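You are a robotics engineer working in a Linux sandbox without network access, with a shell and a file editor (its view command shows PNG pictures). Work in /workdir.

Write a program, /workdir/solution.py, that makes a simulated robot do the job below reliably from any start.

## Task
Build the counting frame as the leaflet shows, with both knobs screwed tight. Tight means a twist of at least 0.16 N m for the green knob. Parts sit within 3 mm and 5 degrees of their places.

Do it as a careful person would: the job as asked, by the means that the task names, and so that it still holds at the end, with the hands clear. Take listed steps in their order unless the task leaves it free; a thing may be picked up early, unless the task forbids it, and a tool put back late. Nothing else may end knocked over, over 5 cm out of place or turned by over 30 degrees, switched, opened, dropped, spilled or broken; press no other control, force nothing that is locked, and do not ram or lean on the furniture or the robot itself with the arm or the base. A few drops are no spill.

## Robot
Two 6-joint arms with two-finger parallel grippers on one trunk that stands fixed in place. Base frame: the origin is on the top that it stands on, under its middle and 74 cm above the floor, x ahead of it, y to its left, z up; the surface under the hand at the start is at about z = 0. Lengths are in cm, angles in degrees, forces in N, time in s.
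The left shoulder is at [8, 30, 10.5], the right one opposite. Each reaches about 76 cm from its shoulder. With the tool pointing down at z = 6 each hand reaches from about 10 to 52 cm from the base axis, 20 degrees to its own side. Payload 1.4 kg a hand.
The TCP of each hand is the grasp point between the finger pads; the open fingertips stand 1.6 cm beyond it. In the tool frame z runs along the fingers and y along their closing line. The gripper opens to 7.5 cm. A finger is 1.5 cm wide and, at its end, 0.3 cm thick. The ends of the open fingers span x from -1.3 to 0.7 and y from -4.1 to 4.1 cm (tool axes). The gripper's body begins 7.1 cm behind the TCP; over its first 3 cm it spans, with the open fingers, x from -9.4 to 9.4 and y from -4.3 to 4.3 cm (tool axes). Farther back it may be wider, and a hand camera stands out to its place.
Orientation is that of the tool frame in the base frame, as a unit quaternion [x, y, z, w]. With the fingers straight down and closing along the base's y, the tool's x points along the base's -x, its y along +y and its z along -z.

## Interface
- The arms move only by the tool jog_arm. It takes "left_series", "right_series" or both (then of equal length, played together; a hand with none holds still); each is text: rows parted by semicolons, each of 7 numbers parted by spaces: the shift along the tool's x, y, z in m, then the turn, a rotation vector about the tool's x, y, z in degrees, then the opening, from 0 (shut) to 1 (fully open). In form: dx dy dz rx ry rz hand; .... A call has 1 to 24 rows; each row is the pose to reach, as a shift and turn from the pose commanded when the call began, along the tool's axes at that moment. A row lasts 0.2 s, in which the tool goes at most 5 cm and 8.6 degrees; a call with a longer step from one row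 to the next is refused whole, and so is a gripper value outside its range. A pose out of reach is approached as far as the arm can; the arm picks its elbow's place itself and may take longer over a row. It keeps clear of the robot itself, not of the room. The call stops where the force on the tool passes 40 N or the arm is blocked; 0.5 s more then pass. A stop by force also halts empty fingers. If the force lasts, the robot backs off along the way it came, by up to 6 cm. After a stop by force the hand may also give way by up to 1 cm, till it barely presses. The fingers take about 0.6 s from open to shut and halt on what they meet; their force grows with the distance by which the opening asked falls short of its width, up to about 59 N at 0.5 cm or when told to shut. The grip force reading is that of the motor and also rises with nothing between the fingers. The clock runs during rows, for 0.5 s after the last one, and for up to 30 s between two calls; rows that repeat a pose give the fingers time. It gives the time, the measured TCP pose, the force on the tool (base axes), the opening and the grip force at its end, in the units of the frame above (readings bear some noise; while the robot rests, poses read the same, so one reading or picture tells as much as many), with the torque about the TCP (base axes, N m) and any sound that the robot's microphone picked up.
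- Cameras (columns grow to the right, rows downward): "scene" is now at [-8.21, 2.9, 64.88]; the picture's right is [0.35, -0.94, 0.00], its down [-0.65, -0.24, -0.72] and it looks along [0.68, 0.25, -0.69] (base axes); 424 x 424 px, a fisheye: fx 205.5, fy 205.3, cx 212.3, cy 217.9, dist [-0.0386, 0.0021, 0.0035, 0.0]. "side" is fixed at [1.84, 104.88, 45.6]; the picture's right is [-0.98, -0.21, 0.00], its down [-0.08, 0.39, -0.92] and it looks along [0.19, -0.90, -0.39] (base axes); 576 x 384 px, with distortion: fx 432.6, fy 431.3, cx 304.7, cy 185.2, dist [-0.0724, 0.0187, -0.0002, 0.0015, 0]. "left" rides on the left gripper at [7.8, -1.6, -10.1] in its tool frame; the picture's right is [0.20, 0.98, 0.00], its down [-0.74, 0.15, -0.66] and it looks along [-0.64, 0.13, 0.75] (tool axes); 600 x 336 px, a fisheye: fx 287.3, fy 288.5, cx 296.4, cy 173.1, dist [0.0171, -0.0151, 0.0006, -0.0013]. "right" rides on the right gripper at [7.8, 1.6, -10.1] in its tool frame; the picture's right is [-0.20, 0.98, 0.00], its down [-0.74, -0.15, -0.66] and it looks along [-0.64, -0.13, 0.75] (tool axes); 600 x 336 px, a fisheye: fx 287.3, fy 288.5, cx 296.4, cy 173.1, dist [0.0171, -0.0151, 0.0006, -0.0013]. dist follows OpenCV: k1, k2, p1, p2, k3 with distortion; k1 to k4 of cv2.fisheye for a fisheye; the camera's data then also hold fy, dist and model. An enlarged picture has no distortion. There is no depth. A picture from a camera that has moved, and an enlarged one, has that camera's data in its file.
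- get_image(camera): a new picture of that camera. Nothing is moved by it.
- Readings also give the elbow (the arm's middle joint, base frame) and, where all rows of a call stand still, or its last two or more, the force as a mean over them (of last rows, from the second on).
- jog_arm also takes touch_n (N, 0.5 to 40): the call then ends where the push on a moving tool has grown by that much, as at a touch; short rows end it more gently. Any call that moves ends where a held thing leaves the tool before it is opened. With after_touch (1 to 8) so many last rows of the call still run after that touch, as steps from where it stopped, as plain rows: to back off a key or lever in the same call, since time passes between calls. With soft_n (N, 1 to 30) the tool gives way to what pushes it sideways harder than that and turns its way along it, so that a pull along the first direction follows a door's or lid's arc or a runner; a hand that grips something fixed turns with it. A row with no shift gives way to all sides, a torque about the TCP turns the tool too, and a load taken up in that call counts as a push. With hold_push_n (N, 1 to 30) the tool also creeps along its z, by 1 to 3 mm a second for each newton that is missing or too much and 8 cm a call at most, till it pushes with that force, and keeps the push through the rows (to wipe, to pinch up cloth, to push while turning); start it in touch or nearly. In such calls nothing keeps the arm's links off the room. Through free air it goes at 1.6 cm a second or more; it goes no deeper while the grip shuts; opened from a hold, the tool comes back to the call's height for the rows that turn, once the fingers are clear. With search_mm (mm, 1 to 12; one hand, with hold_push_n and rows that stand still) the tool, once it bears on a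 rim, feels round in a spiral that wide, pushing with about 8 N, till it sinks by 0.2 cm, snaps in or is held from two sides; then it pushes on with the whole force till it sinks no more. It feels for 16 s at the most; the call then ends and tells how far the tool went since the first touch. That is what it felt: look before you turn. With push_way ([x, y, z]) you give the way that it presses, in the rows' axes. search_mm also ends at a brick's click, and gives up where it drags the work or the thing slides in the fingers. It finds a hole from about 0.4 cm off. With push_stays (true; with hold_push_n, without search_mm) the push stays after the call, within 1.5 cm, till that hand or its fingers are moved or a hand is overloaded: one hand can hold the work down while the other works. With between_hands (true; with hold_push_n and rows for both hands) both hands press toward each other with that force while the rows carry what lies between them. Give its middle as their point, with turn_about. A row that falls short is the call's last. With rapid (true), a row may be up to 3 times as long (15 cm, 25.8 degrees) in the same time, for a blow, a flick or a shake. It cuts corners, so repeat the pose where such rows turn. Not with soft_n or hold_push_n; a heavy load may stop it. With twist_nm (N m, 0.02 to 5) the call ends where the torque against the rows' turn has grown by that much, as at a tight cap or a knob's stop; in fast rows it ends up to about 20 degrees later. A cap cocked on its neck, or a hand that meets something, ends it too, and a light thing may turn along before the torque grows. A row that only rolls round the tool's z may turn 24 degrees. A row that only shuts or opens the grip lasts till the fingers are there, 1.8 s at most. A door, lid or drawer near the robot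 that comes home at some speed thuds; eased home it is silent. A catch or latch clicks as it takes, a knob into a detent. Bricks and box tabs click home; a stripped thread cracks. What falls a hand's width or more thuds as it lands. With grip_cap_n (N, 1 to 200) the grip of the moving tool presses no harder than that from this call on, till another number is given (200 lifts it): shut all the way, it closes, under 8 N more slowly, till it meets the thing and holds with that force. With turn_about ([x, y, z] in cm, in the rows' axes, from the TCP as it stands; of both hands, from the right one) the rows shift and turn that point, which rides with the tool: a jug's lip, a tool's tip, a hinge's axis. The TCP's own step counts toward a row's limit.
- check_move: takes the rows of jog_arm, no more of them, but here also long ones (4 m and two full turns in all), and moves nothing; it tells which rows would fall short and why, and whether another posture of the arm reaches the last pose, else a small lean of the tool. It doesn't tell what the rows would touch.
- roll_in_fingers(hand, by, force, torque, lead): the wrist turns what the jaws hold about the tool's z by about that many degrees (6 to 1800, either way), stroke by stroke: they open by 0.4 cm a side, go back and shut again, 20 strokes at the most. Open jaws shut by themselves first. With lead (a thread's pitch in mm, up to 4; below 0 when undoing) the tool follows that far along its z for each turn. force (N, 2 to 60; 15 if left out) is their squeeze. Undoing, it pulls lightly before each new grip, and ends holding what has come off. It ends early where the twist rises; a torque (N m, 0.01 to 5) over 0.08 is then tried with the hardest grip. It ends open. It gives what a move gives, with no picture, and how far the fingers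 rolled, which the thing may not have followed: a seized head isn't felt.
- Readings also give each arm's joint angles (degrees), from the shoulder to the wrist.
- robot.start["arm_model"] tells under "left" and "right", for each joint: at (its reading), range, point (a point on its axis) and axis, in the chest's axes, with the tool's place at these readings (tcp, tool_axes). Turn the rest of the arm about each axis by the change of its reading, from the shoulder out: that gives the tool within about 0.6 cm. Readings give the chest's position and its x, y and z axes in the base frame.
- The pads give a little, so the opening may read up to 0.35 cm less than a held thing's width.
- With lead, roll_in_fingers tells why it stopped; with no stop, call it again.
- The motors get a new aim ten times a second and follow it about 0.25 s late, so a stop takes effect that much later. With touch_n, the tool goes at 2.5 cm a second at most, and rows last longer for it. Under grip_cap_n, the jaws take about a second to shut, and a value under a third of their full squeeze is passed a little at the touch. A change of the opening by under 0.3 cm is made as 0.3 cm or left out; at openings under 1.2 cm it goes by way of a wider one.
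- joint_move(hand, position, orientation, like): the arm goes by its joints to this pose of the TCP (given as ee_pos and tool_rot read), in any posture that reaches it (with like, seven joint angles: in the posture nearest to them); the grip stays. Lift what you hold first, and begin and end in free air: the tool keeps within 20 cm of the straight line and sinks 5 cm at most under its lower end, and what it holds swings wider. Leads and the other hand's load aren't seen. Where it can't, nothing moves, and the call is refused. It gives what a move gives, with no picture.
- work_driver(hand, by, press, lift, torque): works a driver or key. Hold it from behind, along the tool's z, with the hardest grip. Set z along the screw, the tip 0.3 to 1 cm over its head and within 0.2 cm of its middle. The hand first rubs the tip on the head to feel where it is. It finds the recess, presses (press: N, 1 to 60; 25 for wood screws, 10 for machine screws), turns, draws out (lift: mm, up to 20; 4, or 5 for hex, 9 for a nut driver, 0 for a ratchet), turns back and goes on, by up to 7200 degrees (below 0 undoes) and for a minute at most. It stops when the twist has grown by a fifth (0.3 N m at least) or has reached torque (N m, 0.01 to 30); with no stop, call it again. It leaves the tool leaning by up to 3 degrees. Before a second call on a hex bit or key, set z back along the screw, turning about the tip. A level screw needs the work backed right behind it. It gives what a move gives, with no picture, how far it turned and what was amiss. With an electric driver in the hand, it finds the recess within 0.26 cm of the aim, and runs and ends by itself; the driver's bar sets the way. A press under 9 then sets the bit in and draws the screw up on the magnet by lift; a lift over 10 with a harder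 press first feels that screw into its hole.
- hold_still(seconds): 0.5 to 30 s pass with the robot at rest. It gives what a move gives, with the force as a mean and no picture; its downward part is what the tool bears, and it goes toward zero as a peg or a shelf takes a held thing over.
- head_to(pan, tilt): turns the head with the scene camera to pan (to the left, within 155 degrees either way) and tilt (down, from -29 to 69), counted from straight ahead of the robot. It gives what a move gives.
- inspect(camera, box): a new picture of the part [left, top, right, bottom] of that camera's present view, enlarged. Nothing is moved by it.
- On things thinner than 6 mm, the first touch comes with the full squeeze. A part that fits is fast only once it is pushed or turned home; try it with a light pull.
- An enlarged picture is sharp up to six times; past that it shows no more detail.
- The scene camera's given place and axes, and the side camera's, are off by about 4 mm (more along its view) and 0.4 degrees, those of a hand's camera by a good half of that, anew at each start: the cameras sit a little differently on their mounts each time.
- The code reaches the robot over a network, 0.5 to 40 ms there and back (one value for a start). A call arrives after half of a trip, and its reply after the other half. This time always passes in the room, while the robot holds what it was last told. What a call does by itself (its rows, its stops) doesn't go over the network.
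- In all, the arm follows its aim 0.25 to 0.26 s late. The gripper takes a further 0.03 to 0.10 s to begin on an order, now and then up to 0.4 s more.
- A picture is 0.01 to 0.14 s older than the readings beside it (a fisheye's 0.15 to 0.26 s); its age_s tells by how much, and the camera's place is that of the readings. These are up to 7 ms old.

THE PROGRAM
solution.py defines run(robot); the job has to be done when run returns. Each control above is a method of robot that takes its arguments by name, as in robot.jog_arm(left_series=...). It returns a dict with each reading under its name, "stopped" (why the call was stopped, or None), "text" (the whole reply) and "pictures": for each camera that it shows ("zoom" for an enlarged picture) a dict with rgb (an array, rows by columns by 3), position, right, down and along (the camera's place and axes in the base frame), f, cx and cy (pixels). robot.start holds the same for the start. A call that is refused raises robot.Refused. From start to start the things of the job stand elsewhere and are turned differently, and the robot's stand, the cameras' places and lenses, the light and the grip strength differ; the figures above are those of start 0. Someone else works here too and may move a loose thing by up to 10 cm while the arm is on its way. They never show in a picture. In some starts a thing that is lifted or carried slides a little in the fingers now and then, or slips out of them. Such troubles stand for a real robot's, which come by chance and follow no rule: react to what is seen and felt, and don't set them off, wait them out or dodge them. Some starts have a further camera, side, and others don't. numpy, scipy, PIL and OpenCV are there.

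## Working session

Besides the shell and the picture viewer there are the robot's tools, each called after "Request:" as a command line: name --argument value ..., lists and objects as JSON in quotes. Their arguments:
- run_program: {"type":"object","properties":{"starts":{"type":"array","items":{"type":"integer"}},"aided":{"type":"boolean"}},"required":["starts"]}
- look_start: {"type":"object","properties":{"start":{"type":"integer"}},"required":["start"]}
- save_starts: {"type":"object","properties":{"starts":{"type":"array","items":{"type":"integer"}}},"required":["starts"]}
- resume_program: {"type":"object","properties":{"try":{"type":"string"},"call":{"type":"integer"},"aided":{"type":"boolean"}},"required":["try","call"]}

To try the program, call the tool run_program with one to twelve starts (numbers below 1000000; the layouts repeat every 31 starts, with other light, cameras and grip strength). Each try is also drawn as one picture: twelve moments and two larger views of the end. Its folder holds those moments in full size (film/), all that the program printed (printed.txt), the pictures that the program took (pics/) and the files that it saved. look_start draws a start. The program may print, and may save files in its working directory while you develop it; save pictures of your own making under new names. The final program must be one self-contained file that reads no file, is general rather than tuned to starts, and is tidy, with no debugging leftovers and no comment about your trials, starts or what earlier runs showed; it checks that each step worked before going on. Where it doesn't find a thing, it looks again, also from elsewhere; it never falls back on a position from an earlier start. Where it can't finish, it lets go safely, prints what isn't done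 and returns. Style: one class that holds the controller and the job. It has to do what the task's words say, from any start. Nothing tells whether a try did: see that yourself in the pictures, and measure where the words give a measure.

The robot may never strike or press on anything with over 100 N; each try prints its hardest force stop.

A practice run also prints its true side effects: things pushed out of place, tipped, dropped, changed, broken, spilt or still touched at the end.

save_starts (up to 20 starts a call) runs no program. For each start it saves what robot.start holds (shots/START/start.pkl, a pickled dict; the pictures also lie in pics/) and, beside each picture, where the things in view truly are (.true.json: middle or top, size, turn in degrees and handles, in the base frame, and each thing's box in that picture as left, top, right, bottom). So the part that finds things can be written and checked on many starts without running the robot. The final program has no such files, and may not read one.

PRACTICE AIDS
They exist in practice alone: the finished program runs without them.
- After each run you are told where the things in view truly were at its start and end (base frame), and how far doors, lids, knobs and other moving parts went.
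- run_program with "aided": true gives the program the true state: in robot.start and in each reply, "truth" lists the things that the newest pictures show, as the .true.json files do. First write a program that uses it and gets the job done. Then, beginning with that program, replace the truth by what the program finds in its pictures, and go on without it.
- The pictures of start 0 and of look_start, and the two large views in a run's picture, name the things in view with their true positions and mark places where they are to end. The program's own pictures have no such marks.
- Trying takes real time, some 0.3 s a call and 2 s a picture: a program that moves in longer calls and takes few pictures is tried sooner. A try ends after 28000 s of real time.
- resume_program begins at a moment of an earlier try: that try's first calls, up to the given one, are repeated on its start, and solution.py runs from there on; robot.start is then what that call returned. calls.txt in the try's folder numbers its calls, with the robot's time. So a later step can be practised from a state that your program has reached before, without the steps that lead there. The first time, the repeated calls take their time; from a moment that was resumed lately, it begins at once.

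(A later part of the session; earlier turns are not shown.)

```bash
cd /workdir; cat src/c_motion.py src/d_vision.py
```

```text
    # ---- Motion --------------------------------------------------------------------------

    def read_pose(self, hand):
        return pose(self.reading[hand + '_ee_pos'], Rotation.from_quat(self.reading[hand + '_tool_rot']).as_matrix())

    def width(self, hand):
        return self.reading[hand + '_gripper_width']

    def take_reading(self, reply, moved=None):
        self.reading = reply
        for hand, arm in self.arms.items():
            # The TCP is read more finely than the joints, so it sets their last digit.
            coarse = np.array(reply[hand + '_joint angles'])[JOINTS]
            position = reply[hand + '_ee_pos']
            angles = self.motor_angles(hand, pose(position, self.motor_pose(hand, coarse)[:3, :3]), coarse)
            if hand == moved:
                # A joint that has moved has taken up its play anew.
                kept = 0.94 * np.exp(-np.abs(angles - arm['angles']) / 8)
                slot = self.slots[hand, 'play']
                self.cov[slot, :] *= kept[:, None]
                self.cov[:, slot] *= kept
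                self.cov[slot, slot] += PLAY ** 2 * (1 - kept ** 2)
                arm['play'] = arm['play'] * kept
            arm['angles'] = angles
            for kind, side in (('finger+', 0.5), ('finger-', -0.5)):
                self.things[f'{hand} {kind}']['pose'] = pose([0, side * self.width(hand), 0])

    def send(self, hand, commands, rest=1, **options):
        """Plays commanded tool poses as rows. Returns False if the robot cut the move short."""
        arm = self.arms[hand]
        poses = []
        for goal in commands:
            last = poses[-1] if poses else arm['command']
            step = inverse(last) @ goal
            shift, vector = step[:3, 3], turn_vector(step[:3, :3])
            count = int(max(np.linalg.norm(shift) / 4.8, np.linalg.norm(vector) / 8.3)) + 1
            poses += [last @ pose(shift * i / count, turn(vector * i / count)) for i in range(1, count + 1)]
        poses += [poses[-1]] * rest
        while poses:
            steps = inverse(arm['command']) @ np.array(poses[:24])
            vectors = turn_vector(steps[:, :3, :3])
            count = int(np.argmax(np.append(np.linalg.norm(vectors, axis=1) > 150, True)))
            rows = np.column_stack([steps[:, :3, 3] / 100, vectors, np.full(len(steps), arm['opening'] / FULL_OPENING)])
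            text = '; '.join(' '.join(f'{value:.6f}' for value in row) for row in rows[:count])
            reply = self.robot.jog_arm(**{hand + '_series': text}, **options)
            self.take_reading(reply, hand)
            done = not reply['stopped'] and 'out of reach' not in reply['text']
            if done:
                arm['command'], poses = poses[count - 1], poses[count:]
            else:
                arm['command'], arm['way'] = self.read_pose(hand), np.zeros(6)
            self.check_load(hand)
            if not done:
                return False
        return True

    def check_load(self, hand):
        name = self.arms[hand]['held']
        if name and self.width(hand) < 0.6 * HANDLING[self.things[name]['kind']]['width']:
            self.arms[hand]['held'] = None
            del self.things[name]
            raise Trouble(f'the {name} has slipped out of the {hand} hand')

    def friction(self, hand, angles):
        """By how much each joint trails its command, and how far it sags under it."""
        axes, points = self.joint_axes(hand, self.chain(hand, angles))
        reach = ((points[2] + points[3]) / 2 - points[1]) @ np.cross(axes[1], UP)
        return (np.array([0.41, 0.43 + 0.042 * abs(reach), 0.94, 0.93, 0.82, 0.76]),
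                np.array([0, -0.01 * reach, -0.2, 0, -0.05, 0]) + self.arms[hand]['trim'])

    def follow(self, hand, path, rest=1, **options):
        """Moves through true joint angles; each command leads its joint by the friction's lag."""
        arm = self.arms[hand]
        mark, commands = arm['angles'].copy(), []
        for angles in np.reshape(path, (-1, 6)) - arm['bias'] - arm['play']:
            moved = np.abs(angles - mark) > 0.15
            arm['way'], mark = np.where(moved, np.sign(angles - mark), arm['way']), np.where(moved, angles, mark)
            lag, sag = self.friction(hand, angles)
            commands.append(angles + sag + arm['way'] * lag)
        return self.send(hand, self.motor_pose(hand, np.array(commands)), rest, **options)

    def levers(self, hand, point):
        """How far a point that the hand carries goes for a degree of each joint."""
        axes, points = self.joint_axes(hand, self.chain(hand, self.true_angles(hand)))
        return np.radians(np.cross(axes, point - points))

    def astray(self, hand, posture, points):
        """How far carried points are off the arc on which the shoulder takes them to a posture."""
        error = (posture - self.true_angles(hand)) * (1 - SHOULDER)
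        return max(np.linalg.norm(np.cross(error @ levers, unit(levers[1])))
                   for levers in (self.levers(hand, point) for point in points))

    def settle(self, hand, posture, points, within):
        """Rocks all joints but the shoulder into a posture with a dying swing, which friction cannot hold up."""
        arm = self.arms[hand]
        levers = self.levers(hand, np.mean(points, axis=0))
        signs = np.array([1, 0, 1, -1, -np.sign(levers[0] @ levers[4]), 1])
        swing = np.append(np.linspace(3.2, 0.9, 12) * (-1.0) ** np.arange(12), 0)
        for _ in range(4):
            if self.astray(hand, posture, points) < within and not arm['way'].any():
                break
            wanted = np.where(SHOULDER, arm['angles'], posture - arm['bias'] - arm['play'])
            lag, sag = self.friction(hand, wanted)
            arm['way'] = np.zeros(6)
            self.send(hand, self.motor_pose(hand, wanted + sag + np.outer(swing, signs * lag)), 0)
            arm['trim'] = np.clip(arm['trim'] + 0.6 * (wanted - arm['angles']) * (1 - SHOULDER), -0.5, 0.5)

    def nod(self, hand, angle):
        """Turns the shoulder alone to a true angle. Returns how far short of it the TCP has stopped, downward."""
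        arm = self.arms[hand]
        command = self.motor_angles(hand, arm['command'], arm['angles'])
        change = angle - self.true_angles(hand)[1]
        lag, sag = self.friction(hand, arm['angles'])
        lever = np.linalg.norm(self.levers(hand, self.where(hand)[:3, 3])[1])
        commands = np.tile(command, (int(abs(change) * lever / 0.4) + 1, 1))
        commands[:, 1] = arm['angles'][1] + sag[1] + np.sign(change) * lag[1] + np.linspace(0, change, len(commands) + 1)[1:]
        self.send(hand, self.motor_pose(hand, commands))
        return (angle - self.true_angles(hand)[1]) * lever

    def line(self, hand, goal, step):
        """True joint angles along the straight way from here to a tool pose."""
        start = self.where(hand)
        shift, vector = goal[:3, 3] - start[:3, 3], turn_vector(goal[:3, :3] @ start[:3, :3].T)
        count = int(max(np.linalg.norm(shift) / step, np.linalg.norm(vector) / (3 * step))) + 1
        part = np.arange(1, count + 1)[:, None] / count
        poses = pose(start[:3, 3] + part * shift, turn(part * vector) @ start[:3, :3])
        path, margins = self.solve(hand, poses, self.true_angles(hand))
        if margins.min() < -2.5:
            raise Trouble(f'the {hand} hand cannot reach {goal[:3, 3].round(1)}')
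        return path

    def glide(self, hand, goal, step=0.8, rest=1, **options):
        return self.follow(hand, self.line(hand, goal, step), rest, **options)

    def set_opening(self, hand, opening, **options):
        self.arms[hand]['opening'] = opening
        self.send(hand, [self.arms[hand]['command']], 0, **options)

    # ---- Pictures ------------------------------------------------------------------------

    def make_view(self, eye, picture):
        rgb = picture['rgb'].astype(np.float32)
        axes = np.array([picture['right'], picture['down'], picture['along']]).T
        red, green, blue = np.log(cv2.GaussianBlur(rgb, (0, 0), 0.8) + 12).transpose(2, 0, 1)
        greenness, warmth = 2 * green - red - blue, red - blue
        if eye in self.lenses:
            tint = self.lenses[eye]['tint']
        else:
            grey = (np.abs(greenness) < 0.12) & (warmth < 0.08) & (warmth > -0.3) & (green > 3.9)
            tint = float(np.median(greenness[grey])) if grey.sum() > 500 else 0.0
        return dict(eye=eye, rgb=rgb, sharp=cv2.GaussianBlur(rgb, (0, 0), 0.7), soft=cv2.GaussianBlur(rgb, (0, 0), 3.5),
                    given=pose(picture['position'], turn(turn_vector(axes))),
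                    focal=np.array([picture['f'], picture.get('fy', picture['f'])]),
                    centre=np.array([picture['cx'], picture['cy']]), size=np.array(rgb.shape[1::-1]),
                    fisheye=picture['dist'] if picture.get('model') == 'fisheye' else None,
                    tint=tint, greenness=greenness - tint, warmth=warmth, level=green, paints={})

    def picture(self, eye, points=None):
        """A new view from a camera: all of it, or enlarged round some points."""
        if points is None:
            picture = self.robot.get_image(camera=eye)['pictures'][eye]
        else:
            lens = self.lenses[eye]
            pixels = self.project(lens, self.where(eye + ' eye'), np.reshape(points, (-1, 3)))
            pixels = np.clip(pixels, 0, lens['size'])
            half = np.clip(np.ptp(pixels, axis=0).max() / 2 + 10, lens['size'].max() / 12, lens['size'].min() / 2 - 1)
            middle = np.clip((pixels.min(0) + pixels.max(0)) / 2, half, lens['size'] - half)
            box = [int(value) for value in np.concatenate([middle - half, middle + half])]
            picture = self.robot.inspect(camera=eye, box=box)['pictures']['zoom']
        view = self.make_view(eye, picture)
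        if eye == 'scene':
            self.head = view['given']
        else:
            arm = self.arms[eye]
            arm['angles'] = self.motor_angles(eye, view['given'] @ inverse(arm['mount']), arm['angles'])
        return view

    def turn_head(self, point):
        offset = np.asarray(point) - self.head[:3, 3]
        pan, tilt = heading(offset), np.degrees(np.arctan2(-offset[2], np.hypot(*offset[:2])))
        if unit(offset) @ self.head[:3, 2] < np.cos(np.radians(12)):
            self.take_reading(self.robot.head_to(pan=float(pan), tilt=float(min(tilt, 68))))
            self.take_reading(self.robot.hold_still(seconds=0.5))
            self.picture('scene')
            self.loosen('scene eye', [0.02, 0.02, 0.02, 0.03, 0.03, 0.03])

    @staticmethod
    def project(lens, camera, points):
        local = (points - camera[:3, 3]) @ camera[:3, :3]
        if lens['fisheye'] is None:
            return lens['centre'] + lens['focal'] * local[..., :2] / np.maximum(local[..., 2:], 1e-3)
        radius = np.linalg.norm(local[..., :2], axis=-1, keepdims=True) + 1e-9
        angle = np.arctan2(radius, local[..., 2:])
        bent = angle * np.polyval(np.append(lens['fisheye'][::-1], 1), np.minimum(angle ** 2, 2))
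        return lens['centre'] + lens['focal'] * local[..., :2] / radius * bent

    @staticmethod
    def sample(image, pixels):
        grid = pixels.reshape(-1, pixels.shape[-2], 2).astype(np.float32)
        values = cv2.remap(image, grid, None, cv2.INTER_LINEAR, borderMode=cv2.BORDER_REPLICATE)
        return values.reshape(pixels.shape[:-1] + image.shape[2:])

    @staticmethod
    def paint_map(view, paint):
        """How well each pixel's colour fits a paint, from 0 to 1."""
        if paint not in view['paints']:
            def rise(values, low, high):
                return np.clip((values - low) / (high - low), 0, 1)
            green, warm, level = view['greenness'], view['warmth'], view['level']
            view['paints'][paint] = {
                'wood': lambda: rise(green, 0.0, 0.07) * rise(green, 0.45, 0.3) * rise(warm, 0.08, 0.2),
                'red': lambda: rise(green, -0.2, -0.4) * rise(warm, 0.15, 0.4),
                'yellow': lambda: rise(green, 0.2, 0.4) * rise(warm, 0.3, 0.6),
                'blue': lambda: rise(warm, -0.3, -0.55),
                'green': lambda: rise(green, 0.2, 0.45) * rise(warm, 0.35, 0.15),
                'dark': lambda: rise(np.abs(green), 0.25, 0.12) * rise(warm, 0.3, 0.15) * rise(level, 5.1, 4.8),
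                'steel': lambda: rise(np.abs(green), 0.25, 0.12) * rise(warm, 0.2, 0.05),
                'hole': lambda: rise(cv2.blur(level, (45, 45)) - level, 0.1, 0.4),
                'white': lambda: rise(np.abs(green), 0.12, 0.06) * rise(warm, 0.2, 0.1) * rise(level, 4.6, 4.85),
            }[paint]().astype(np.float32)
        return view['paints'][paint]

    # ---- Tracking by outlines ------------------------------------------------------------

    def placed_solids(self):
        frames = {name: self.where(name) for name in self.things}
        return [(name, frames[name], part) for name, thing in self.things.items() for part in SHAPES[thing['kind']]]

    @staticmethod
    def hidden(eye, points, solids, owners):
        """Which points lie behind one of the solids, other than the one that they belong to."""
        result = np.zeros(len(points), bool)
        rays = points - eye
        lengths = np.linalg.norm(rays, axis=1)
        for index, (_, frame, part) in enumerate(solids):
            if part['paint'] == 'hole':
                continue
            middle = carry(frame, part['middle']) - eye
            near = np.linalg.norm(np.cross(rays, middle), axis=1) < (np.linalg.norm(part['half']) + 0.2) * lengths
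            near = np.flatnonzero(near & ~result & (owners != index))
            planes = part['planes']
            room = 0.06 - planes[:, :3] @ carry(inverse(frame), eye) - planes[:, 3]
            slopes = rays[near] @ frame[:3, :3] @ planes[:, :3].T + 1e-9
            enter = np.where(slopes < 0, room / slopes, 0).max(1)
            leave = np.where(slopes > 0, room / slopes, 9).min(1)
            result[near] = (enter < leave) & (enter < 1)
        return result

    def outline(self, view, names, spacing=5):
        """Points on the visible outlines of things, with their outward directions and their owners."""
        camera = self.where(view['eye'] + ' eye')
        eye = camera[:3, 3]
        solids = self.placed_solids()
        found = [np.zeros((0, 7))]
        for index, (name, frame, part) in enumerate(solids):
            if name not in names or part['paint'] is None:
                continue
            corners = carry(frame, part['points'])
            rays = unit(corners - eye)
            ahead = unit(rays.mean(0))
            if (rays @ ahead).min() < 0.1 or (rays @ camera[:3, 2]).max() < 0.3:
                continue
            across = unit(np.cross(ahead, [0.31, 0.53, 0.79]))
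            flat = rays @ np.array([across, np.cross(ahead, across)]).T / (rays @ ahead)[:, None]
            ring = cv2.convexHull((1000 * flat).astype(np.float32), returnPoints=False)[:, 0]
            after = np.roll(ring, -1)
            run = np.append(0, np.cumsum(np.linalg.norm(rays[after] - rays[ring], axis=1))) * view['focal'][0]
            count = int(np.clip(run[-1] / spacing, 12, 1500))
            at = np.interp((np.arange(count) + 0.5) * run[-1] / count, run, np.arange(len(run)))
            side = at.astype(int)
            first, second = corners[ring[side]], corners[after[side]]
            weight = (at - side) / np.linalg.norm(second - eye, axis=1)
            weight /= weight + (1 - at + side) / np.linalg.norm(first - eye, axis=1)
            outward = unit(np.cross(first - eye, second - eye))
            outward *= -np.sign(outward @ ahead)[:, None]
            found.append(np.column_stack([first + weight[:, None] * (second - first), outward, np.full(count, index)]))
        found = np.vstack(found)
        pixels = self.project(view, camera, found[:, :3])
        found = found[np.all((pixels > 4) & (pixels < view['size'] - 5), axis=1)
                      & (unit(found[:, :3] - eye) @ camera[:3, 2] > 0.45)]
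        owners = found[:, 6].astype(int)
        edge = dict(points=found[:, :3], outward=found[:, 3:6], owners=owners,
                    names=np.array([name for name, _, _ in solids])[owners],
                    paints=np.array([str(part['paint']) for _, _, part in solids])[owners])
        nearer = 0.5 * (edge['paints'] == 'hole')[:, None] * unit(eye - edge['points'])
        seen = ~self.hidden(eye, edge['points'] + nearer, solids, owners)
        return {key: values[seen] for key, values in edge.items()}

    def linearise(self, view, edge):
        """The outline's pixels, their outward normals, and how the filter's errors would move them."""
        camera, points = self.where(view['eye'] + ' eye'), edge['points']
        pixels = self.project(view, camera, points)
        slopes = np.stack([(self.project(view, camera, points + 1e-4 * axis) - pixels) * 1e4 for axis in np.eye(3)], 2)
        along = unit((slopes @ np.cross(edge['outward'], points - camera[:3, 3])[..., None])[..., 0])
        normals = np.column_stack([-along[:, 1], along[:, 0]])
        normals *= np.sign(np.einsum('ni,nij,nj->n', normals, slopes, edge['outward']))[:, None]
        by_twist = np.concatenate([slopes, np.cross(points[:, None], slopes)], 2)
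        flow = np.zeros((len(points), 2, len(self.cov)))
        own = self.sway(view['eye'] + ' eye')
        for name in set(edge['names']):
            flow[edge['names'] == name] = by_twist[edge['names'] == name] @ (self.sway(name) - own)
        return pixels, normals, flow

    def paint_at(self, view, paints, pixels):
        """The fit of each outline point's paint at its row of pixels."""
        values = np.zeros(pixels.shape[:-1], np.float32)
        for paint in set(paints):
            values[paints == paint] = self.sample(self.paint_map(view, paint), pixels[paints == paint])
        return values

    def search(self, view, names, root):
        """Tries out many likely errors and returns those under which the outlines fit the colours best."""
        edge = self.outline(view, names)
        if len(edge['points']) < 8:
            return np.zeros(len(root))
        chosen = self.random.permutation(len(edge['points']))[:350]
        edge = {key: values[chosen] for key, values in edge.items()}
        pixels, normals, flow = self.linearise(view, edge)
        _, sizes, modes = np.linalg.svd(flow.reshape(-1, len(root)) @ root, full_matrices=False)
        sizes = sizes / np.sqrt(len(pixels))
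        modes = root @ modes[:min(8, np.sum(sizes > 1.2))].T
        count = modes.shape[1]
        if not count:
            return np.zeros(len(root))
        moves = (flow @ modes).astype(np.float32)
        best, spread = np.zeros((1, count)), 1.4 * (sizes[:count] / sizes[0]) ** 0.5
        for scale in (1, 0.5, 0.25, 0.12, 0.06):
            tries = best[self.random.integers(len(best), size=700)]
            tries = np.vstack([best, tries + self.random.normal(size=tries.shape) * scale * spread])
            shifted = pixels[:, None] + (moves @ tries.T.astype(np.float32)).transpose(0, 2, 1)
            step = max(2.5, 0.25 * scale * sizes[0]) * normals[:, None]
            fit = self.paint_at(view, edge['paints'], shifted - step) - self.paint_at(view, edge['paints'], shifted + step)
            score = 60 * fit.mean(0) - 0.5 * np.sum(tries ** 2, axis=1)
            best, spread = tries[np.argsort(-score)[:12]], 1.4 * (sizes[0] / sizes[:count]) ** 0.5
        return modes @ best[0]

    def find_edges(self, view, edge, pixels, normals, reach, size):
        """Along each normal, the offset of the likeliest edge and how far it can be trusted."""
        offsets = np.arange(-np.ceil(reach) - 1, np.ceil(reach) + 1.1, 0.5)

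        def line(shift):
            return pixels[:, None] + (offsets + shift)[..., None] * normals[:, None]

        along = 1.5 * np.column_stack([-normals[:, 1], normals[:, 0]])[:, None]
        sharp, soft = (sum(self.sample(image, line(0.5) + side * along) - self.sample(image, line(-0.5) + side * along)
                           for side in (-1, 0, 1)) / 3 for image in (view['sharp'], view['soft']))
        change = sharp - soft
        change = 2.5 * change - 1.5 * change.mean(2, keepdims=True)
        strength = 1.35 * np.linalg.norm(change, axis=2) / (self.sample(view['soft'], line(0)).mean((1, 2))[:, None] + 20)
        strength *= np.sum(sharp * (sharp - soft), axis=2) > 0
        # Lacquer mirrors the room at its rim and shows its colour only farther in.
        rim = np.where(np.isin(edge['paints'], LACQUERS), 0.2 * size, 0)[:, None]
        inside = np.max([self.paint_at(view, edge['paints'], line(-depth)) for depth in (2, 2 + rim / 2, 3 + rim)], axis=0)
        paint = (inside * (1 - 0.6 * self.paint_at(view, edge['paints'], line(3))))[:, 1:-1]
        before, peak, after = strength[:, :-2], strength[:, 1:-1], strength[:, 2:]
        trust = (peak >= before) * (peak > after) * peak ** 2 / (peak ** 2 + 0.07 ** 2) * paint
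        offsets = offsets[1:-1]
        pick = np.arange(len(pixels)), np.argmax(trust * peak ** 0.3 * np.exp(-(offsets / reach) ** 2), axis=1)
        bend = np.minimum(before[pick] - 2 * peak[pick] + after[pick], -1e-6)
        return offsets[pick[1]] + np.clip(0.25 * (before[pick] - after[pick]) / bend, -0.5, 0.5), trust[pick]

    def track(self, view, names=None):
        """Updates the filter from the outlines in a view. Returns the share of each outline that was found."""
        if names is None:
            names = [name for name in self.things if name in self.slots]
        values, vectors = np.linalg.eigh(self.cov)
        root = (vectors * np.sqrt(np.abs(values)))[:, values > 1e-7]
        total = self.search(view, names, root)
        self.correct(total)
        support, count = {}, root.shape[1]
        for reach in (10, 7, 5, 3.5, 2.5, 2.5):
            edge = self.outline(view, names)
            if len(edge['points']) < 8:
                break
            pixels, normals, flow = self.linearise(view, edge)
            rates = np.einsum('ni,nij->nj', normals, flow)
            eye = self.where(view['eye'] + ' eye')[:3, 3]
            size = view['focal'][0] / np.linalg.norm(edge['points'] - eye, axis=1)       # pixels to the cm
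            reach *= max(1, np.median(size) / 35)
            offsets, trust = self.find_edges(view, edge, pixels, normals, reach, size)
            offsets += rates @ total
            # In any one view, each solid may look a little too large or small, and a little shifted.
            quirks = np.column_stack([np.hypot(0.35, 0.015 * size), normals * np.hypot(0.15, 0.015 * size)[:, None]])
            owned = edge['owners'][:, None] == np.unique(edge['owners'])
            design = np.hstack([rates @ root, (owned[:, :, None] * quirks[:, None]).reshape(len(pixels), -1)])
            misfit = offsets - rates @ total
            for _ in range(3):
                weights = trust / (1 + (misfit / (0.45 * reach)) ** 2) ** 2
                weighted = design.T * (weights / (0.7 ** 2 + (0.03 * size) ** 2))
                information = weighted @ design + np.eye(len(weighted))
                solution = np.linalg.solve(information, weighted @ offsets)
                misfit = offsets - design @ solution
            self.correct(root @ solution[:count] - total)
            total = root @ solution[:count]
            self.cov = root @ np.linalg.inv(information)[:count, :count] @ root.T
            support = {str(name): (float(weights[edge['names'] == name].mean()), int(np.sum(edge['names'] == name)))
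                       for name in set(edge['names'])}
        return support

    def confirm(self, view, doubts):
        """Tracks a view and makes sure that it shows some things; each may have moved by about its spread in doubts."""
        before, best = self.snapshot(), (-1, None, None)
        for moved in [None, *doubts]:
            self.restore(before)
            if moved:
                self.loosen(moved, doubts[moved])
            support = self.track(view)
            shares = {name: support.get(name, (0, 0))[0] for name in doubts}
            score = sum(shares.values()) + 0.08 * (moved is None)
            if score > best[0]:
                best = (score, shares, self.snapshot())
        _, shares, after = best
        lost = [name for name in doubts if shares[name] < 0.22]
        self.restore(before if lost else after)
        if lost:
            raise Trouble(f'the {lost[0]} is not where it was')
```

```bash
cd /workdir; cat src/e_plan.py; sed -n 1,140p src/f_handle.py
```

```text
    # ---- Planning ------------------------------------------------------------------------

    def arm_balls(self, hand, angles, opening=None, load=None):
        """Balls (x, y, z, radius) that cover the arm and the hand, the latter with its load (kind, pose in hand)."""
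        arm = self.arms[hand]
        links = self.chain(hand, np.reshape(angles, (-1, 6)))
        joints = self.joint_axes(hand, links)[1]
        limbs = []
        for first, second, count, radius in ((0, 1, 2, 5.0), (1, 2, 8, 3.8), (2, 3, 8, 3.6), (3, 4, 3, 3.8)):
            part = np.linspace(0, 1, count)[:, None]
            centres = joints[:, first, None] * (1 - part) + joints[:, second, None] * part
            limbs.append(np.dstack([centres, np.full(centres.shape[:2], radius)]))
        half = (self.width(hand) if opening is None else opening) / 2
        lens = self.things[hand + ' eye']['pose']
        camera = carry(lens, [0, 0, -1.1])
        balls = [(*camera, 1.9)] + [(-4.4, 0, z, 3.3) for z in (-12, -15, -18)]
        balls += [(*(camera + part * ([-2, 0, -15] - camera)), 1.0) for part in (0.25, 0.45, 0.65)]
        balls += [(x, y, -8.6, 1.6) for x in (-7.8, -4.4, -1.0) for y in (-3.2, 0, 3.2)]
        for side in (-1, 1):
            balls += [(x, side * (half + r), z, r) for x, z, r in (
                (0.25, 1.4, 0.2), (-0.45, 1.4, 0.2), (0.3, 0.4, 0.25), (-1.2, 0.4, 0.25), (0.35, -0.8, 0.35),
                (-0.9, -0.8, 0.35), (-2.1, -0.8, 0.35), (0.2, -2.3, 0.6), (-1.5, -2.3, 0.6), (-3.1, -2.3, 0.6),
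                (0, -4.2, 1.0), (-2.1, -4.2, 1.0), (-4.2, -4.2, 1.0), (-0.2, -6.3, 1.3), (-3, -6.3, 1.3),
                (-5.8, -6.3, 1.3), (-8.4, -6.9, 1.2))]
        if load is not None:
            kind, grip = load
            if kind == 'rod':
                balls += [(*carry(grip, [0, 0, z]), 0.5) for z in np.linspace(0.5, ROD_LENGTH - 0.5, 13)]
            elif kind == 'rail':
                balls += [(*carry(grip, [x, y, 0.85]), 0.9) for x in np.linspace(-11, 11, 15) for y in (-0.8, 0.8)]
            else:
                balls.append((*grip[:3, 3], 1.45))
        balls = np.array(balls)
        centres = carry(links[:, 5] @ arm['tool'], balls[:, :3])
        return np.hstack(limbs), np.dstack([centres, np.broadcast_to(balls[:, 3], centres.shape[:2])])

    def load(self, hand):
        thing = self.things.get(self.arms[hand]['held'])
        return thing and (thing['kind'], thing['pose'])

    @staticmethod
    def distance(frame, part, points):
        """How far points lie outside the box round a solid."""
        beyond = np.abs(carry(inverse(frame), points) - part['middle']) - part['half']
        return np.linalg.norm(np.maximum(beyond, 0), axis=-1) + np.minimum(beyond.max(-1), 0)

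    def clearance(self, hand, angles, opening=None, load=None, ignore=(), alone=False):
        """For each posture, the least gap to the table, the things on it and the robot itself."""
        def gap(first, second):
            distance = np.linalg.norm(first[:, :, None, :3] - second[:, None, :, :3], axis=3)
            return (distance - first[:, :, None, 3] - second[:, None, :, 3]).min((1, 2))

        limbs, tool = self.arm_balls(hand, angles, opening, load)
        balls = np.hstack([limbs[:, 3:], tool])
        bulk = np.hstack([limbs[:, 3:], tool[:, :16], tool[:, 16::3]])
        gaps = [gap(bulk, MAST[None]) - 1, gap(bulk[:, limbs.shape[1] - 3:], limbs[:, :9]) - 1]
        if 'table' not in ignore:
            gaps.append((balls[..., 2] - balls[..., 3]).min(1))
        other = HANDS[hand == 'left']
        other_limbs, other_tool = self.arm_balls(other, self.true_angles(other), load=self.load(other))
        gaps.append(gap(bulk, other_limbs[:, :2] if alone else np.hstack([other_limbs, other_tool[:, ::2]])) - 1.5)
        for name, frame, part in self.placed_solids():
            if name not in ignore and self.things[name]['parent'] not in HANDS:
                gaps.append((self.distance(frame, part, balls[..., :3]) - balls[..., 3]).min(1))
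        return np.min(gaps, axis=0)

    def subdivide(self, hand, corners, step):
        """Postures along straight joint moves, so that no part of the hand goes much over a step between two."""
        path = []
        for first, second in zip(corners, corners[1:]):
            ends = self.tool_pose(hand, np.linspace(first, second, 5))
            shift = np.linalg.norm(np.diff(ends[:, :3, 3], axis=0), axis=1).sum()
            angle = np.linalg.norm(turn_vector(ends[1:, :3, :3] @ ends[:-1, :3, :3].transpose(0, 2, 1)), axis=1).sum()
            count = int(max(shift, angle / 2.2, np.abs(second - first).max() / 3) / step) + 1
            path.append(np.linspace(first, second, count + 1)[1:])
        return np.vstack(path)

    def route(self, hand, goal):
        """Corners of a clear way, in joint space, from here to a posture."""
        arm, load, start = self.arms[hand], self.load(hand), self.true_angles(hand)
        ends = np.array([start, goal])
        needs = np.minimum(self.clearance(hand, ends, load=load) - 0.15, 1.5)
        end_points = self.tool_pose(hand, ends)[:, :3, 3]

        def clear(first, second):
            for step in (5.0, 1.2):
                path = self.subdivide(hand, [first, second], step)
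                away = np.linalg.norm(self.tool_pose(hand, path)[:, None, :3, 3] - end_points, axis=2)
                need = np.minimum((needs + 0.15 * np.maximum(away - 1, 0)).min(1), 1.5)
                if np.any(self.clearance(hand, path, load=load) < need):
                    return False
            return True

        if clear(start, goal):
            return [start, goal]
        # Otherwise the hand rises at both ends, and further corners are drawn at random.
        nodes, lifts = [start, goal], (3, 6, 10, 14, 18)
        for end, frame in zip(ends, self.tool_pose(hand, ends)):
            raised = pose(frame[:3, 3] + np.outer(lifts, UP), frame[:3, :3])
            nodes += list(np.clip(self.solve(hand, raised, end)[0], arm['low'] + arm['bias'], arm['high'] + arm['bias']))
        nodes, known = np.array(nodes), {}
        for attempt in range(8):
            if attempt:
                part = self.random.random((25, 1))
                extra = start + part * (goal - start) + [0, -12, -12, -5, 0, 0]
                extra += self.random.normal(size=(25, 6)) * (8 + 3 * attempt) * [1, 1, 1, 1, 0.5, 0.7]
                nodes = np.vstack([nodes, np.clip(extra, arm['low'] + arm['bias'], arm['high'] + arm['bias'])])
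            usable = np.append([True, True], self.clearance(hand, nodes[2:], load=load) > max(needs.min(), 0.3))
            lengths = np.linalg.norm((nodes[:, None] - nodes) * [1, 1, 1, 0.7, 0.5, 0.3], axis=2) + 5
            lengths[~usable] = lengths[:, ~usable] = np.inf
            for _ in range(60):
                for (first, second), free in known.items():
                    if not free:
                        lengths[first, second] = lengths[second, first] = np.inf
                before = shortest_path(lengths, indices=1, return_predecessors=True)[1]
                if before[0] < 0:
                    break
                order = [0]
                while order[-1] != 1:
                    order.append(before[order[-1]])
                for leg in zip(order, order[1:]):
                    if leg not in known:
                        known[leg] = clear(*nodes[list(leg)])
                    if not known[leg]:
                        break
                else:
                    return list(nodes[order])
        raise Trouble(f'no clear way for the {hand} hand')

    def travel(self, hand, goal):
        """Takes the hand, clear of everything, to a tool pose or a posture."""
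        if np.ndim(goal) == 2:
            angles, margins = self.solve(hand, goal)
            if margins[0] < -2.5:
                raise Trouble(f'the {hand} hand cannot reach {goal[:3, 3].round(1)}')
            goal = angles[0]
        for _ in range(3):
            corners = self.route(hand, goal)
            step = 2.0 if self.arms[hand]['held'] else 2.8
            path = self.subdivide(hand, corners, step)
            last = path[-2] if len(path) > 1 else corners[0]
            if self.follow(hand, np.vstack([path[:-1], (path[-1] + last) / 2, path[-1]]), rest=2):
                return
        raise Trouble(f'the {hand} hand was stopped on its way')

    # ---- Choosing grips ------------------------------------------------------------------

    def rate(self, hand, poses, opening, ignore):
        """The cost of each row of tool poses, by reach, room and ease. Infinite where it cannot be done."""
        shoulder = self.arms[hand]['points'][0]
        offset = poses[:, 0, :3, 3] - shoulder
        roll = (heading(poses[:, 0, :3, 1]) - 90 - heading(offset) + 180) % 360 - 180
        costs = np.where((np.abs(roll) < 125) & (np.linalg.norm(offset, axis=1) < 70), (roll / 70) ** 2, np.inf)
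        margins, gaps = np.full(len(poses), 99.0), np.full(len(poses), 99.0)
        for column in range(poses.shape[1]):
            open_ = np.flatnonzero(np.isfinite(costs))
            if not len(open_):
                return costs
            angles, margin = self.solve(hand, poses[open_, column])
            margins[open_] = np.minimum(margins[open_], margin)
            gaps[open_] = np.minimum(gaps[open_], self.clearance(hand, angles, opening, None, ignore, alone=True))
            costs[(margins < 0) | (gaps < 0.1)] = np.inf
        return costs + 2 * np.exp(-np.maximum(margins, 0) / 4) + 4 * np.exp(-np.maximum(gaps, 0) / 0.5)

    def holds(self, hand, kind, frame, grips, name=None):
        """For each grip, the best tool pose that holds a part at a pose and lifts it from there, and its cost."""
        tools = frame @ upright([0, 0, 0], np.array(HANDLING[kind]['spins'], float)) @ grips[:, None]
        rows = np.stack([tools, pose(LIFT * UP) @ tools, tools @ pose([0, 0, -3])], 2)
        costs = self.rate(hand, rows.reshape(-1, 3, 4, 4), HANDLING[kind]['opening'], (name, 'table', 'tray'))
        costs = costs.reshape(tools.shape[:2])
        return tools[np.arange(len(tools)), costs.argmin(1)], costs.min(1)

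    def options(self, kind, frame, name=None):
        """The tool poses and the costs of holding a part at a pose, by hand and grip."""
        tools, costs = zip(*(self.holds(hand, kind, frame, HANDLING[kind]['grips'], name) for hand in HANDS))
        return np.array(tools), np.array(costs)

    @staticmethod
    def cheapest(kind, costs):
        """The hand and the grip that cost least, as an index, and that cost. Upright and central grips are liked."""
        grips = HANDLING[kind]['grips']
        tilts = np.degrees(np.arccos(-grips[:, 2, 2]))
        costs = costs + ((tilts - 14) / 25) ** 2 + 0.2 * np.abs(carry(grips, SEAT)[:, 0])
        index = np.unravel_index(costs.argmin(), costs.shape)
        return index, costs[index]

    def arc(self, hand, point, grip, name=None):
        """The longest clockwise run of azimuths through which a hand can turn a knob at a point."""
        azimuths = heading(point - self.arms[hand]['points'][0]) + np.arange(108, -109, -6)
        tools = upright(point, azimuths) @ grip
        rows = np.stack([tools, pose(1.8 * UP) @ tools], 1)
        free = np.flatnonzero(np.isfinite(self.rate(hand, rows, HANDLING['knob']['opening'], (name,))))
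        return azimuths[max(np.split(free, np.flatnonzero(np.diff(free) > 1) + 1), key=len)]

    def arc_costs(self, point, name=None):
        """The costs of turning a knob at a point, by hand and grip."""
        sizes = np.array([[len(self.arc(hand, point, grip, name)) if grip[2, 2] > -0.95 and grip[0, 2] > 0 else 0
                           for grip in HANDLING['knob']['grips']] for hand in HANDS])
        return np.where(sizes > 10, (20 / np.maximum(sizes, 1)) ** 2 - 0.5, np.inf)

    def room(self, name, frames):
        """How far a thing's footprint would be from all else on the table, at each of some poses."""
        part = SHAPES[self.things[name]['kind']][0]
        spans = [np.linspace(-half, half, int(half) + 2) for half in part['half'][:2]]
        points = carry(frames, lattice(*spans, [0])) * [1, 1, 0] + 0.2 * UP
        return np.min([self.distance(frame, solid_, points).min(1) for other, frame, solid_ in self.placed_solids()
                       if other != name and self.things[other]['parent'] is None], axis=0)

    def free_spots(self, name):
        """Poses on the bare table for a part, those handiest for both arms first."""
        kind = self.things[name]['kind']
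        places = lattice(np.arange(12, 46, 3), np.arange(-39, 40, 3), [-SHAPES[kind][0]['points'][:, 2].min()])
        yaws = np.arange(0.0, 180, 20) if kind == 'rail' else np.zeros(1)
        spots = upright(np.repeat(places, len(yaws), 0), np.tile(yaws, len(places)))
        radii = np.array([np.linalg.norm(spots[:, :2, 3] - self.arms[hand]['points'][0, :2], axis=1) for hand in HANDS])
        gaps = self.room(name, spots)
        order = np.argsort(np.hypot(*(radii - 30)) - 2 * np.minimum(gaps, 5) + 4 * self.random.random(len(spots)))
        return spots[order[gaps[order] > 1.5]]

    # ---- Handling ------------------------------------------------------------------------

    def park(self, hand):
        if np.abs(self.true_angles(hand) - PARKED).max() > 10:
            self.travel(hand, PARKED)

    def look(self, hand, points=None):
        """Updates the filter from a hand's camera and then, enlarged round some points, from it and the head's."""
        support = self.track(self.picture(hand))
        if points is not None:
            self.track(self.picture(hand, points))
            self.look_down(points)
        return support

    def look_down(self, points):
        self.turn_head(np.mean(points, axis=0))
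        return self.track(self.picture('scene', points))

    def poise(self, hand, aim, height, spots, within):
        """Lines the hand up at a height over a tool pose, so that the shoulder alone will lower it there.

        The pose is asked of aim after each look; spots are the points of the tool's frame that must be in line.
        Returns the shoulder's angle at that pose and the TCP's way for a degree of it.
        """
        for looks in range(5):
            posture = self.line(hand, aim(), 5)[-1]
            points = carry(self.where(hand), spots)
            lever = np.linalg.norm(self.levers(hand, self.where(hand)[:3, 3])[1])
            raised = posture - SHOULDER * height / lever
            if looks == 4 or looks and self.astray(hand, posture, points) < 1.5 * within:
                return posture[1], lever
            if not looks or np.abs(raised - self.true_angles(hand)).max() > 0.8:
                self.follow(hand, self.subdivide(hand, [self.true_angles(hand), raised], 0.8))
            self.settle(hand, posture, carry(self.where(hand), spots), within)
            self.look(hand, (carry(aim(), spots)[:, None] + [[3, 3, 3], [-3, -3, -3]]).reshape(-1, 3))

    def arrive(self, hand, goal):
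        """Takes the open hand the last short way to a tool pose."""
        self.glide(hand, goal, 0.6)
        posture, seat = self.line(hand, goal, 5)[-1], [carry(goal, SEAT)]
        if self.astray(hand, posture, seat) > 0.18:
            self.settle(hand, posture, seat, 0.12)
        if abs(posture[1] - self.true_angles(hand)[1]) * np.linalg.norm(self.levers(hand, seat[0])[1]) > 0.18:
            self.nod(hand, posture[1])

    def approach(self, hand, name, tool):
        """Sets the open fingers round a thing, with the tool at a pose that follows the thing's estimate."""
        kind = self.things[name]['kind']
        self.park(HANDS[hand == 'left'])
        self.arms[hand]['opening'] = HANDLING[kind]['opening']
        spot = carry(inverse(self.where(name)) @ tool, SEAT)
        doubts = {'base' if self.things[name]['parent'] == 'base' else name: NUDGE}

        def aim(back):
            return pose(carry(self.where(name), spot), tool[:3, :3]) @ pose(-SEAT - back * UP)

        self.travel(hand, aim(4.5))
        self.confirm(self.picture(hand), doubts)
        self.glide(hand, aim(2))
        self.confirm(self.picture(hand), doubts)
        self.arrive(hand, aim(0))

    def shut(self, hand, name):
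        width = HANDLING[self.things[name]['kind']]['width']
        self.set_opening(hand, 0)
        if abs(self.width(hand) - width) > 0.15 + 0.1 * width:
```

```bash
cd /workdir; sed -n 140,300p src/f_handle.py; cat src/g_survey.py
```

```text
        if abs(self.width(hand) - width) > 0.15 + 0.1 * width:
            raise Trouble(f'the {hand} hand has not got hold of the {name}')

    def take(self, hand, name, tool):
        """Grips a part with the tool at a pose, and lifts it."""
        self.approach(hand, name, tool)
        self.look(hand)
        self.shut(hand, name)
        self.arms[hand]['held'] = name
        self.attach(name, hand)
        # The fingers centre what they shut on.
        seat = self.where(hand) @ pose(SEAT)
        spot = carry(inverse(self.where(name)), seat[:3, 3]) * UP
        self.loosen(name, [0.05, 0.5, 0.1, 2, 1, 2], seat)
        offsets = {'rod': ([0, 0, 0], [0, 0, -10]), 'rail': ([-10, 0, 0], [10, 0, 0], [0, 0, -5])}
        for offset in offsets.get(self.things[name]['kind'], ([0, 0, 0],)):
            self.pin(name, spot + offset, hand, [0, 0, 0], [FREE, 0.05 + 0.01 * np.linalg.norm(offset), FREE])
        self.glide(hand, pose(LIFT * UP) @ self.where(hand), 0.6)
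        self.confirm(self.picture(hand), {name: SLIDE})

    def tool_for(self, hand, goal, plan):
        """The tool pose that gives the held part a pose; the part may turn about its z to suit the planned tool pose."""
        kind, local = self.load(hand)
        spin = heading(plan[:3, 1]) - heading((goal @ inverse(local))[:3, 1])
        return goal @ upright([0, 0, 0], 180 * round(spin / 180) if kind == 'rail' else spin) @ inverse(local)

    def best_put(self, hand, goal):
        """The best tool pose for giving the held part a pose, or None."""
        kind, local = self.load(hand)
        tools, costs = self.holds(hand, kind, goal, inverse(local)[None])
        return tools[0] if np.isfinite(costs[0]) else None

    def release(self, hand, parent):
        name = self.arms[hand]['held']
        self.attach(name, parent)
        self.arms[hand]['held'] = None
        self.set_opening(hand, HANDLING[self.things[name]['kind']]['opening'])

    def back_off(self, hand):
        self.glide(hand, self.where(hand) @ pose([0, 0, -3]))

    def set_down(self, hand, spots):
        """Stands the held part on the first of some spots that the hand can reach."""
        name = self.arms[hand]['held']
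        for spot in spots[:60]:
            plan = self.best_put(hand, spot)
            if plan is not None:
                break
        else:
            raise Trouble(f'there is no place to set the {name} down')
        self.travel(hand, pose(LIFT * UP) @ plan)
        self.confirm(self.picture(hand), {name: SLIDE})
        self.glide(hand, self.tool_for(hand, pose(-0.1 * UP) @ spot, plan), 0.4)
        self.release(hand, None)
        frame = self.where(name)
        self.put(name, self.things[name]['kind'], upright([*frame[:2, 3], spot[2, 3]], heading(frame[:3, 0])),
                 [0.3, 0.3, 0.03, 0, 0, 1])
        self.back_off(hand)
        self.look(hand)

    def fetch(self, names, put_costs):
        """Gets one of some like parts into a hand with a grip that suits its place. Returns that hand.

        The costs at the place are given by hand and grip. If no hand can do it all, the part goes by way of the table.
        """
        if not names:
            raise Trouble('a part is missing')
        for name in names:
            if self.things[name]['parent'] in HANDS:
                return self.things[name]['parent']
        kind = self.things[names[0]]['kind']
        takes = [self.options(kind, self.where(name), name) for name in names]
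        choices = [self.cheapest(kind, costs + put_costs) for _, costs in takes]
        i = np.argmin([cost for _, cost in choices])
        index, cost = choices[i]
        if np.isfinite(cost):
            self.take(HANDS[index[0]], names[i], takes[i][0][index])
            return HANDS[index[0]]
        i = np.argmin([costs.min() for _, costs in takes])
        if kind != 'rod' and np.isfinite(put_costs.min() + takes[i][1].min()):
            for spot in self.free_spots(names[i])[:60]:
                between = self.options(kind, spot, names[i])[1]
                index, cost = self.cheapest(kind, takes[i][1] + between)
                if np.isfinite(cost) and self.cheapest(kind, between + put_costs)[1] < put_costs.min() + 3:
                    self.take(HANDS[index[0]], names[i], takes[i][0][index])
                    self.set_down(HANDS[index[0]], [spot])
                    return self.fetch([names[i]], put_costs)
        raise Trouble(f'no hand can bring the {names[i]} to its place')

    def enter(self, hand, goal, plan, spots, press):
        """Sets the held part onto or into its mate, which it first touches at the pose that goal gives.

        From there press takes over, with what poise has returned, and tells whether the part has gone in.
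        """
        name = self.arms[hand]['held']
        if plan is None:
            self.set_down(hand, self.free_spots(name))
            raise Trouble(f'the {hand} hand cannot bring the {name} to its place')
        offset = np.zeros(3)

        def aim():
            return pose(offset) @ self.tool_for(hand, goal(), plan)

        self.park(HANDS[hand == 'left'])
        self.travel(hand, pose(1.8 * UP) @ aim())
        self.loosen('base', CREEP)
        self.confirm(self.picture(hand), {name: SLIDE, 'base': NUDGE})
        # The hand's camera judges distance least well, so further tries lie nearer to it and farther from it.
        toward_camera = unit((self.where(hand + ' eye') - self.where(hand))[:3, 3] * [1, 1, 0])
        for shift in (0, 0, 0.2, -0.2):
            offset = shift * toward_camera
            if press(*self.poise(hand, aim, 0.9, carry(self.things[name]['pose'], spots), 0.06)):
                return
            self.glide(hand, pose(1.2 * UP) @ self.where(hand), 0.4)
            self.loosen('base', CREEP)
            self.confirm(self.picture(hand), {name: SLIDE, 'base': NUDGE})
        raise Trouble(f'the {name} does not go in')

    def slide_in(self, hand, goal, plan, spots):
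        self.enter(hand, goal, plan, spots, lambda angle, lever: self.nod(hand, angle + 1.0 / lever) < 0.6)

    # ---- Finding the things --------------------------------------------------------------

    def chart(self, views):
        """Pieces views from one place together into a plan of the table's plane, with a map for each paint."""
        camera = self.where(views[0]['eye'] + ' eye')
        xs, ys = np.meshgrid(np.arange(-12, 80, CHART_STEP), np.arange(-78, 86, CHART_STEP))
        points = np.dstack([xs, ys, np.zeros_like(xs)])
        ahead = unit(points - camera[:3, 3]) @ camera[:3, 2] > 0.45
        paints = {pattern['paint']: np.zeros(xs.shape, np.float32) for pattern in PATTERNS.values()}
        for view in sorted(views, key=lambda view: view['focal'][0]):
            pixels = self.project(view, camera, points)
            seen = ahead & np.all((pixels > 1) & (pixels < view['size'] - 2), axis=2)
            for paint, image in paints.items():
                image[seen] = self.sample(self.paint_map(view, paint), pixels)[seen]
        return dict(eye=camera[:3, 3], corner=points[0, 0, :2], paints=paints)

    @staticmethod
    def on_chart(chart, points):
        """The pixels of a chart at which points appear."""
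        eye = chart['eye']
        scale = eye[2] / np.maximum(eye[2] - points[:, 2:], 1)
        return (eye[:2] + scale * (points[:, :2] - eye[:2]) - chart['corner']) / CHART_STEP

    def blank_out(self, chart, name):
        """Marks what a thing covers on a chart as neither here nor there."""
        for part in SHAPES[self.things[name]['kind']]:
            grown = part['middle'] + (part['points'] - part['middle']) * (1 + 0.3 / part['half'])
            hull = cv2.convexHull(self.on_chart(chart, carry(self.where(name), grown)).round().astype(np.int32))
            covered = cv2.fillConvexPoly(np.zeros(chart['paints']['wood'].shape, np.uint8), hull, 1) > 0
            for image in chart['paints'].values():
                image[covered] = np.minimum(image[covered], 0.2)

    def match(self, chart, pattern):
        """The pose on the table at which a pattern fits a chart best, and how well it fits, up to 1."""
        corner, step, size = np.array([-4.0, -60.0, 0]), 0.4, (160, 325)
        best = (-1.0, None)
        for yaw in pattern['yaws']:
            points = carry(upright(corner, yaw), pattern['points'])
            origins = self.on_chart(chart, points)
            scales = self.on_chart(chart, points + [step, 0, 0])[:, 0] - origins[:, 0]
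            score = sum(weight * cv2.warpAffine(chart['paints'][pattern['paint']], np.array([[k, 0, u], [0, k, v]]), size,
                                                flags=cv2.INTER_LINEAR | cv2.WARP_INVERSE_MAP)
                        for weight, k, (u, v) in zip(pattern['weights'].astype(np.float32), scales, origins))
            _, _, _, cell = cv2.minMaxLoc(cv2.GaussianBlur(score, (0, 0), 0.7))
            if score[cell[::-1]] > best[0]:
                best = (float(score[cell[::-1]]), upright(corner + step * np.append(cell, 0), yaw) @ pattern['rest'])
        return best

    def wanting(self):
        """The kinds of which some have not been found."""
        return [kind for kind, count in STOCK.items() if len(self.named(kind)) < count or kind in self.adrift]

    def find_things(self, views):
        """Enters in the filter those of the wanting things that some views from one place show."""
        chart = self.chart(views)
        for name, thing in self.things.items():
            if thing['kind'] in STOCK and not {name, thing['parent']} & self.adrift:
                self.blank_out(chart, name)
        for kind in self.wanting():
            while kind in self.wanting():
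                fit, frame = self.match(chart, PATTERNS[kind])
                if fit < PATTERNS[kind]['least']:
                    break
                name = kind if STOCK[kind] == 1 else next(
                    name for name in (f'{kind} {i + 1}' for i in range(STOCK[kind])) if name not in self.things)
                if name in self.things and frame[:3, 0] @ self.where(name)[:3, 0] < 0:
                    frame = frame @ upright([0, 0, 0], 180)
                self.put(name, kind, frame, PATTERNS[kind]['spread'])
                self.adrift.discard(name)
                for covering in [name] + (self.fitted() if name == 'base' else []):
                    self.blank_out(chart, covering)
        for view in views:
            self.track(view)

    def survey(self):
        """With the arms out of the way, finds anew all that stands on the table."""
        for hand in HANDS:
            self.park(hand)
        for name in self.named(*HANDLING):
            if name != 'base' and self.things[name]['parent'] is None:
                del self.things[name]
        self.adrift = {'base'} & set(self.things)
        self.turn_head([35, 5, 0])
        tiles = [lattice([x - 15, x + 15], [y - 21, y + 21], [0]) for x in (17, 43) for y in (-35, 5, 45)]
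        self.find_things([self.picture('scene')] + [self.picture('scene', tile) for tile in tiles])
        self.place_stands()
        for hand, swing in ((hand, swing) for swing in (0, -40, 35) for hand in HANDS[::-1]):
            if set(self.wanting()) <= {'leaflet'}:
                break
            self.travel(hand, np.array([swing, 0, 62, 84, 90, 0.0]))
            self.look(hand)
            self.find_things([self.picture(hand)])
            self.place_stands()
            self.park(hand)
        if 'base' in self.wanting():
            raise Trouble('the base was not found')
        if not self.fitted():
            self.read_digits()

    def place_stands(self):
        """Puts the rods' holder and the beads' tray under their parts, unless they stand there already."""
        for stand, kinds in (('holder', ['rod']), ('tray', COLOURS)):
            points = np.array([self.where(name)[:3, 3] for name in self.named(*kinds) if not self.things[name]['parent']])
            if len(points) == sum(STOCK[kind] for kind in kinds):
                middle, sides, yaw = cv2.minAreaRect(points[:, :2].astype(np.float32))
                self.things[stand] = dict(kind=stand, parent=None, pose=upright([*middle, 0], yaw + 90 * (sides[0] < sides[1])))

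    def read_digits(self):
        """Turns the base's frame so that the digits are on its -y side."""
        view = self.picture('scene', carry(self.where('base'), lattice([-12, 12], [-4, 4], [0, PLATE_TOP])))
        self.track(view)
        camera, solids, inks = self.where('scene eye'), self.placed_solids(), []
        for side in (-1, 1):
            patches = [lattice(x + np.linspace(-0.6, 0.6, 9), side * np.linspace(2.1, 3.3, 9), [PLATE_TOP + 0.1]) for _, _, x in ROWS]
            points = carry(self.where('base'), np.vstack(patches))
            points = points[~self.hidden(camera[:3, 3], points + 0.2 * UP, solids, -1)]
            levels = self.sample(view['level'], self.project(view, camera, points)[None])
            inks.append(np.percentile(levels, 75) - np.percentile(levels, 8))
        if inks[1] > inks[0]:
            half_turn = upright([0, 0, 0], 180)
            self.things['base']['pose'] = self.things['base']['pose'] @ half_turn
            signs = np.ones(len(self.cov))
            signs[self.slots['base']] = [-1, -1, 1, -1, -1, 1]
            self.cov = self.cov * np.outer(signs, signs)
```

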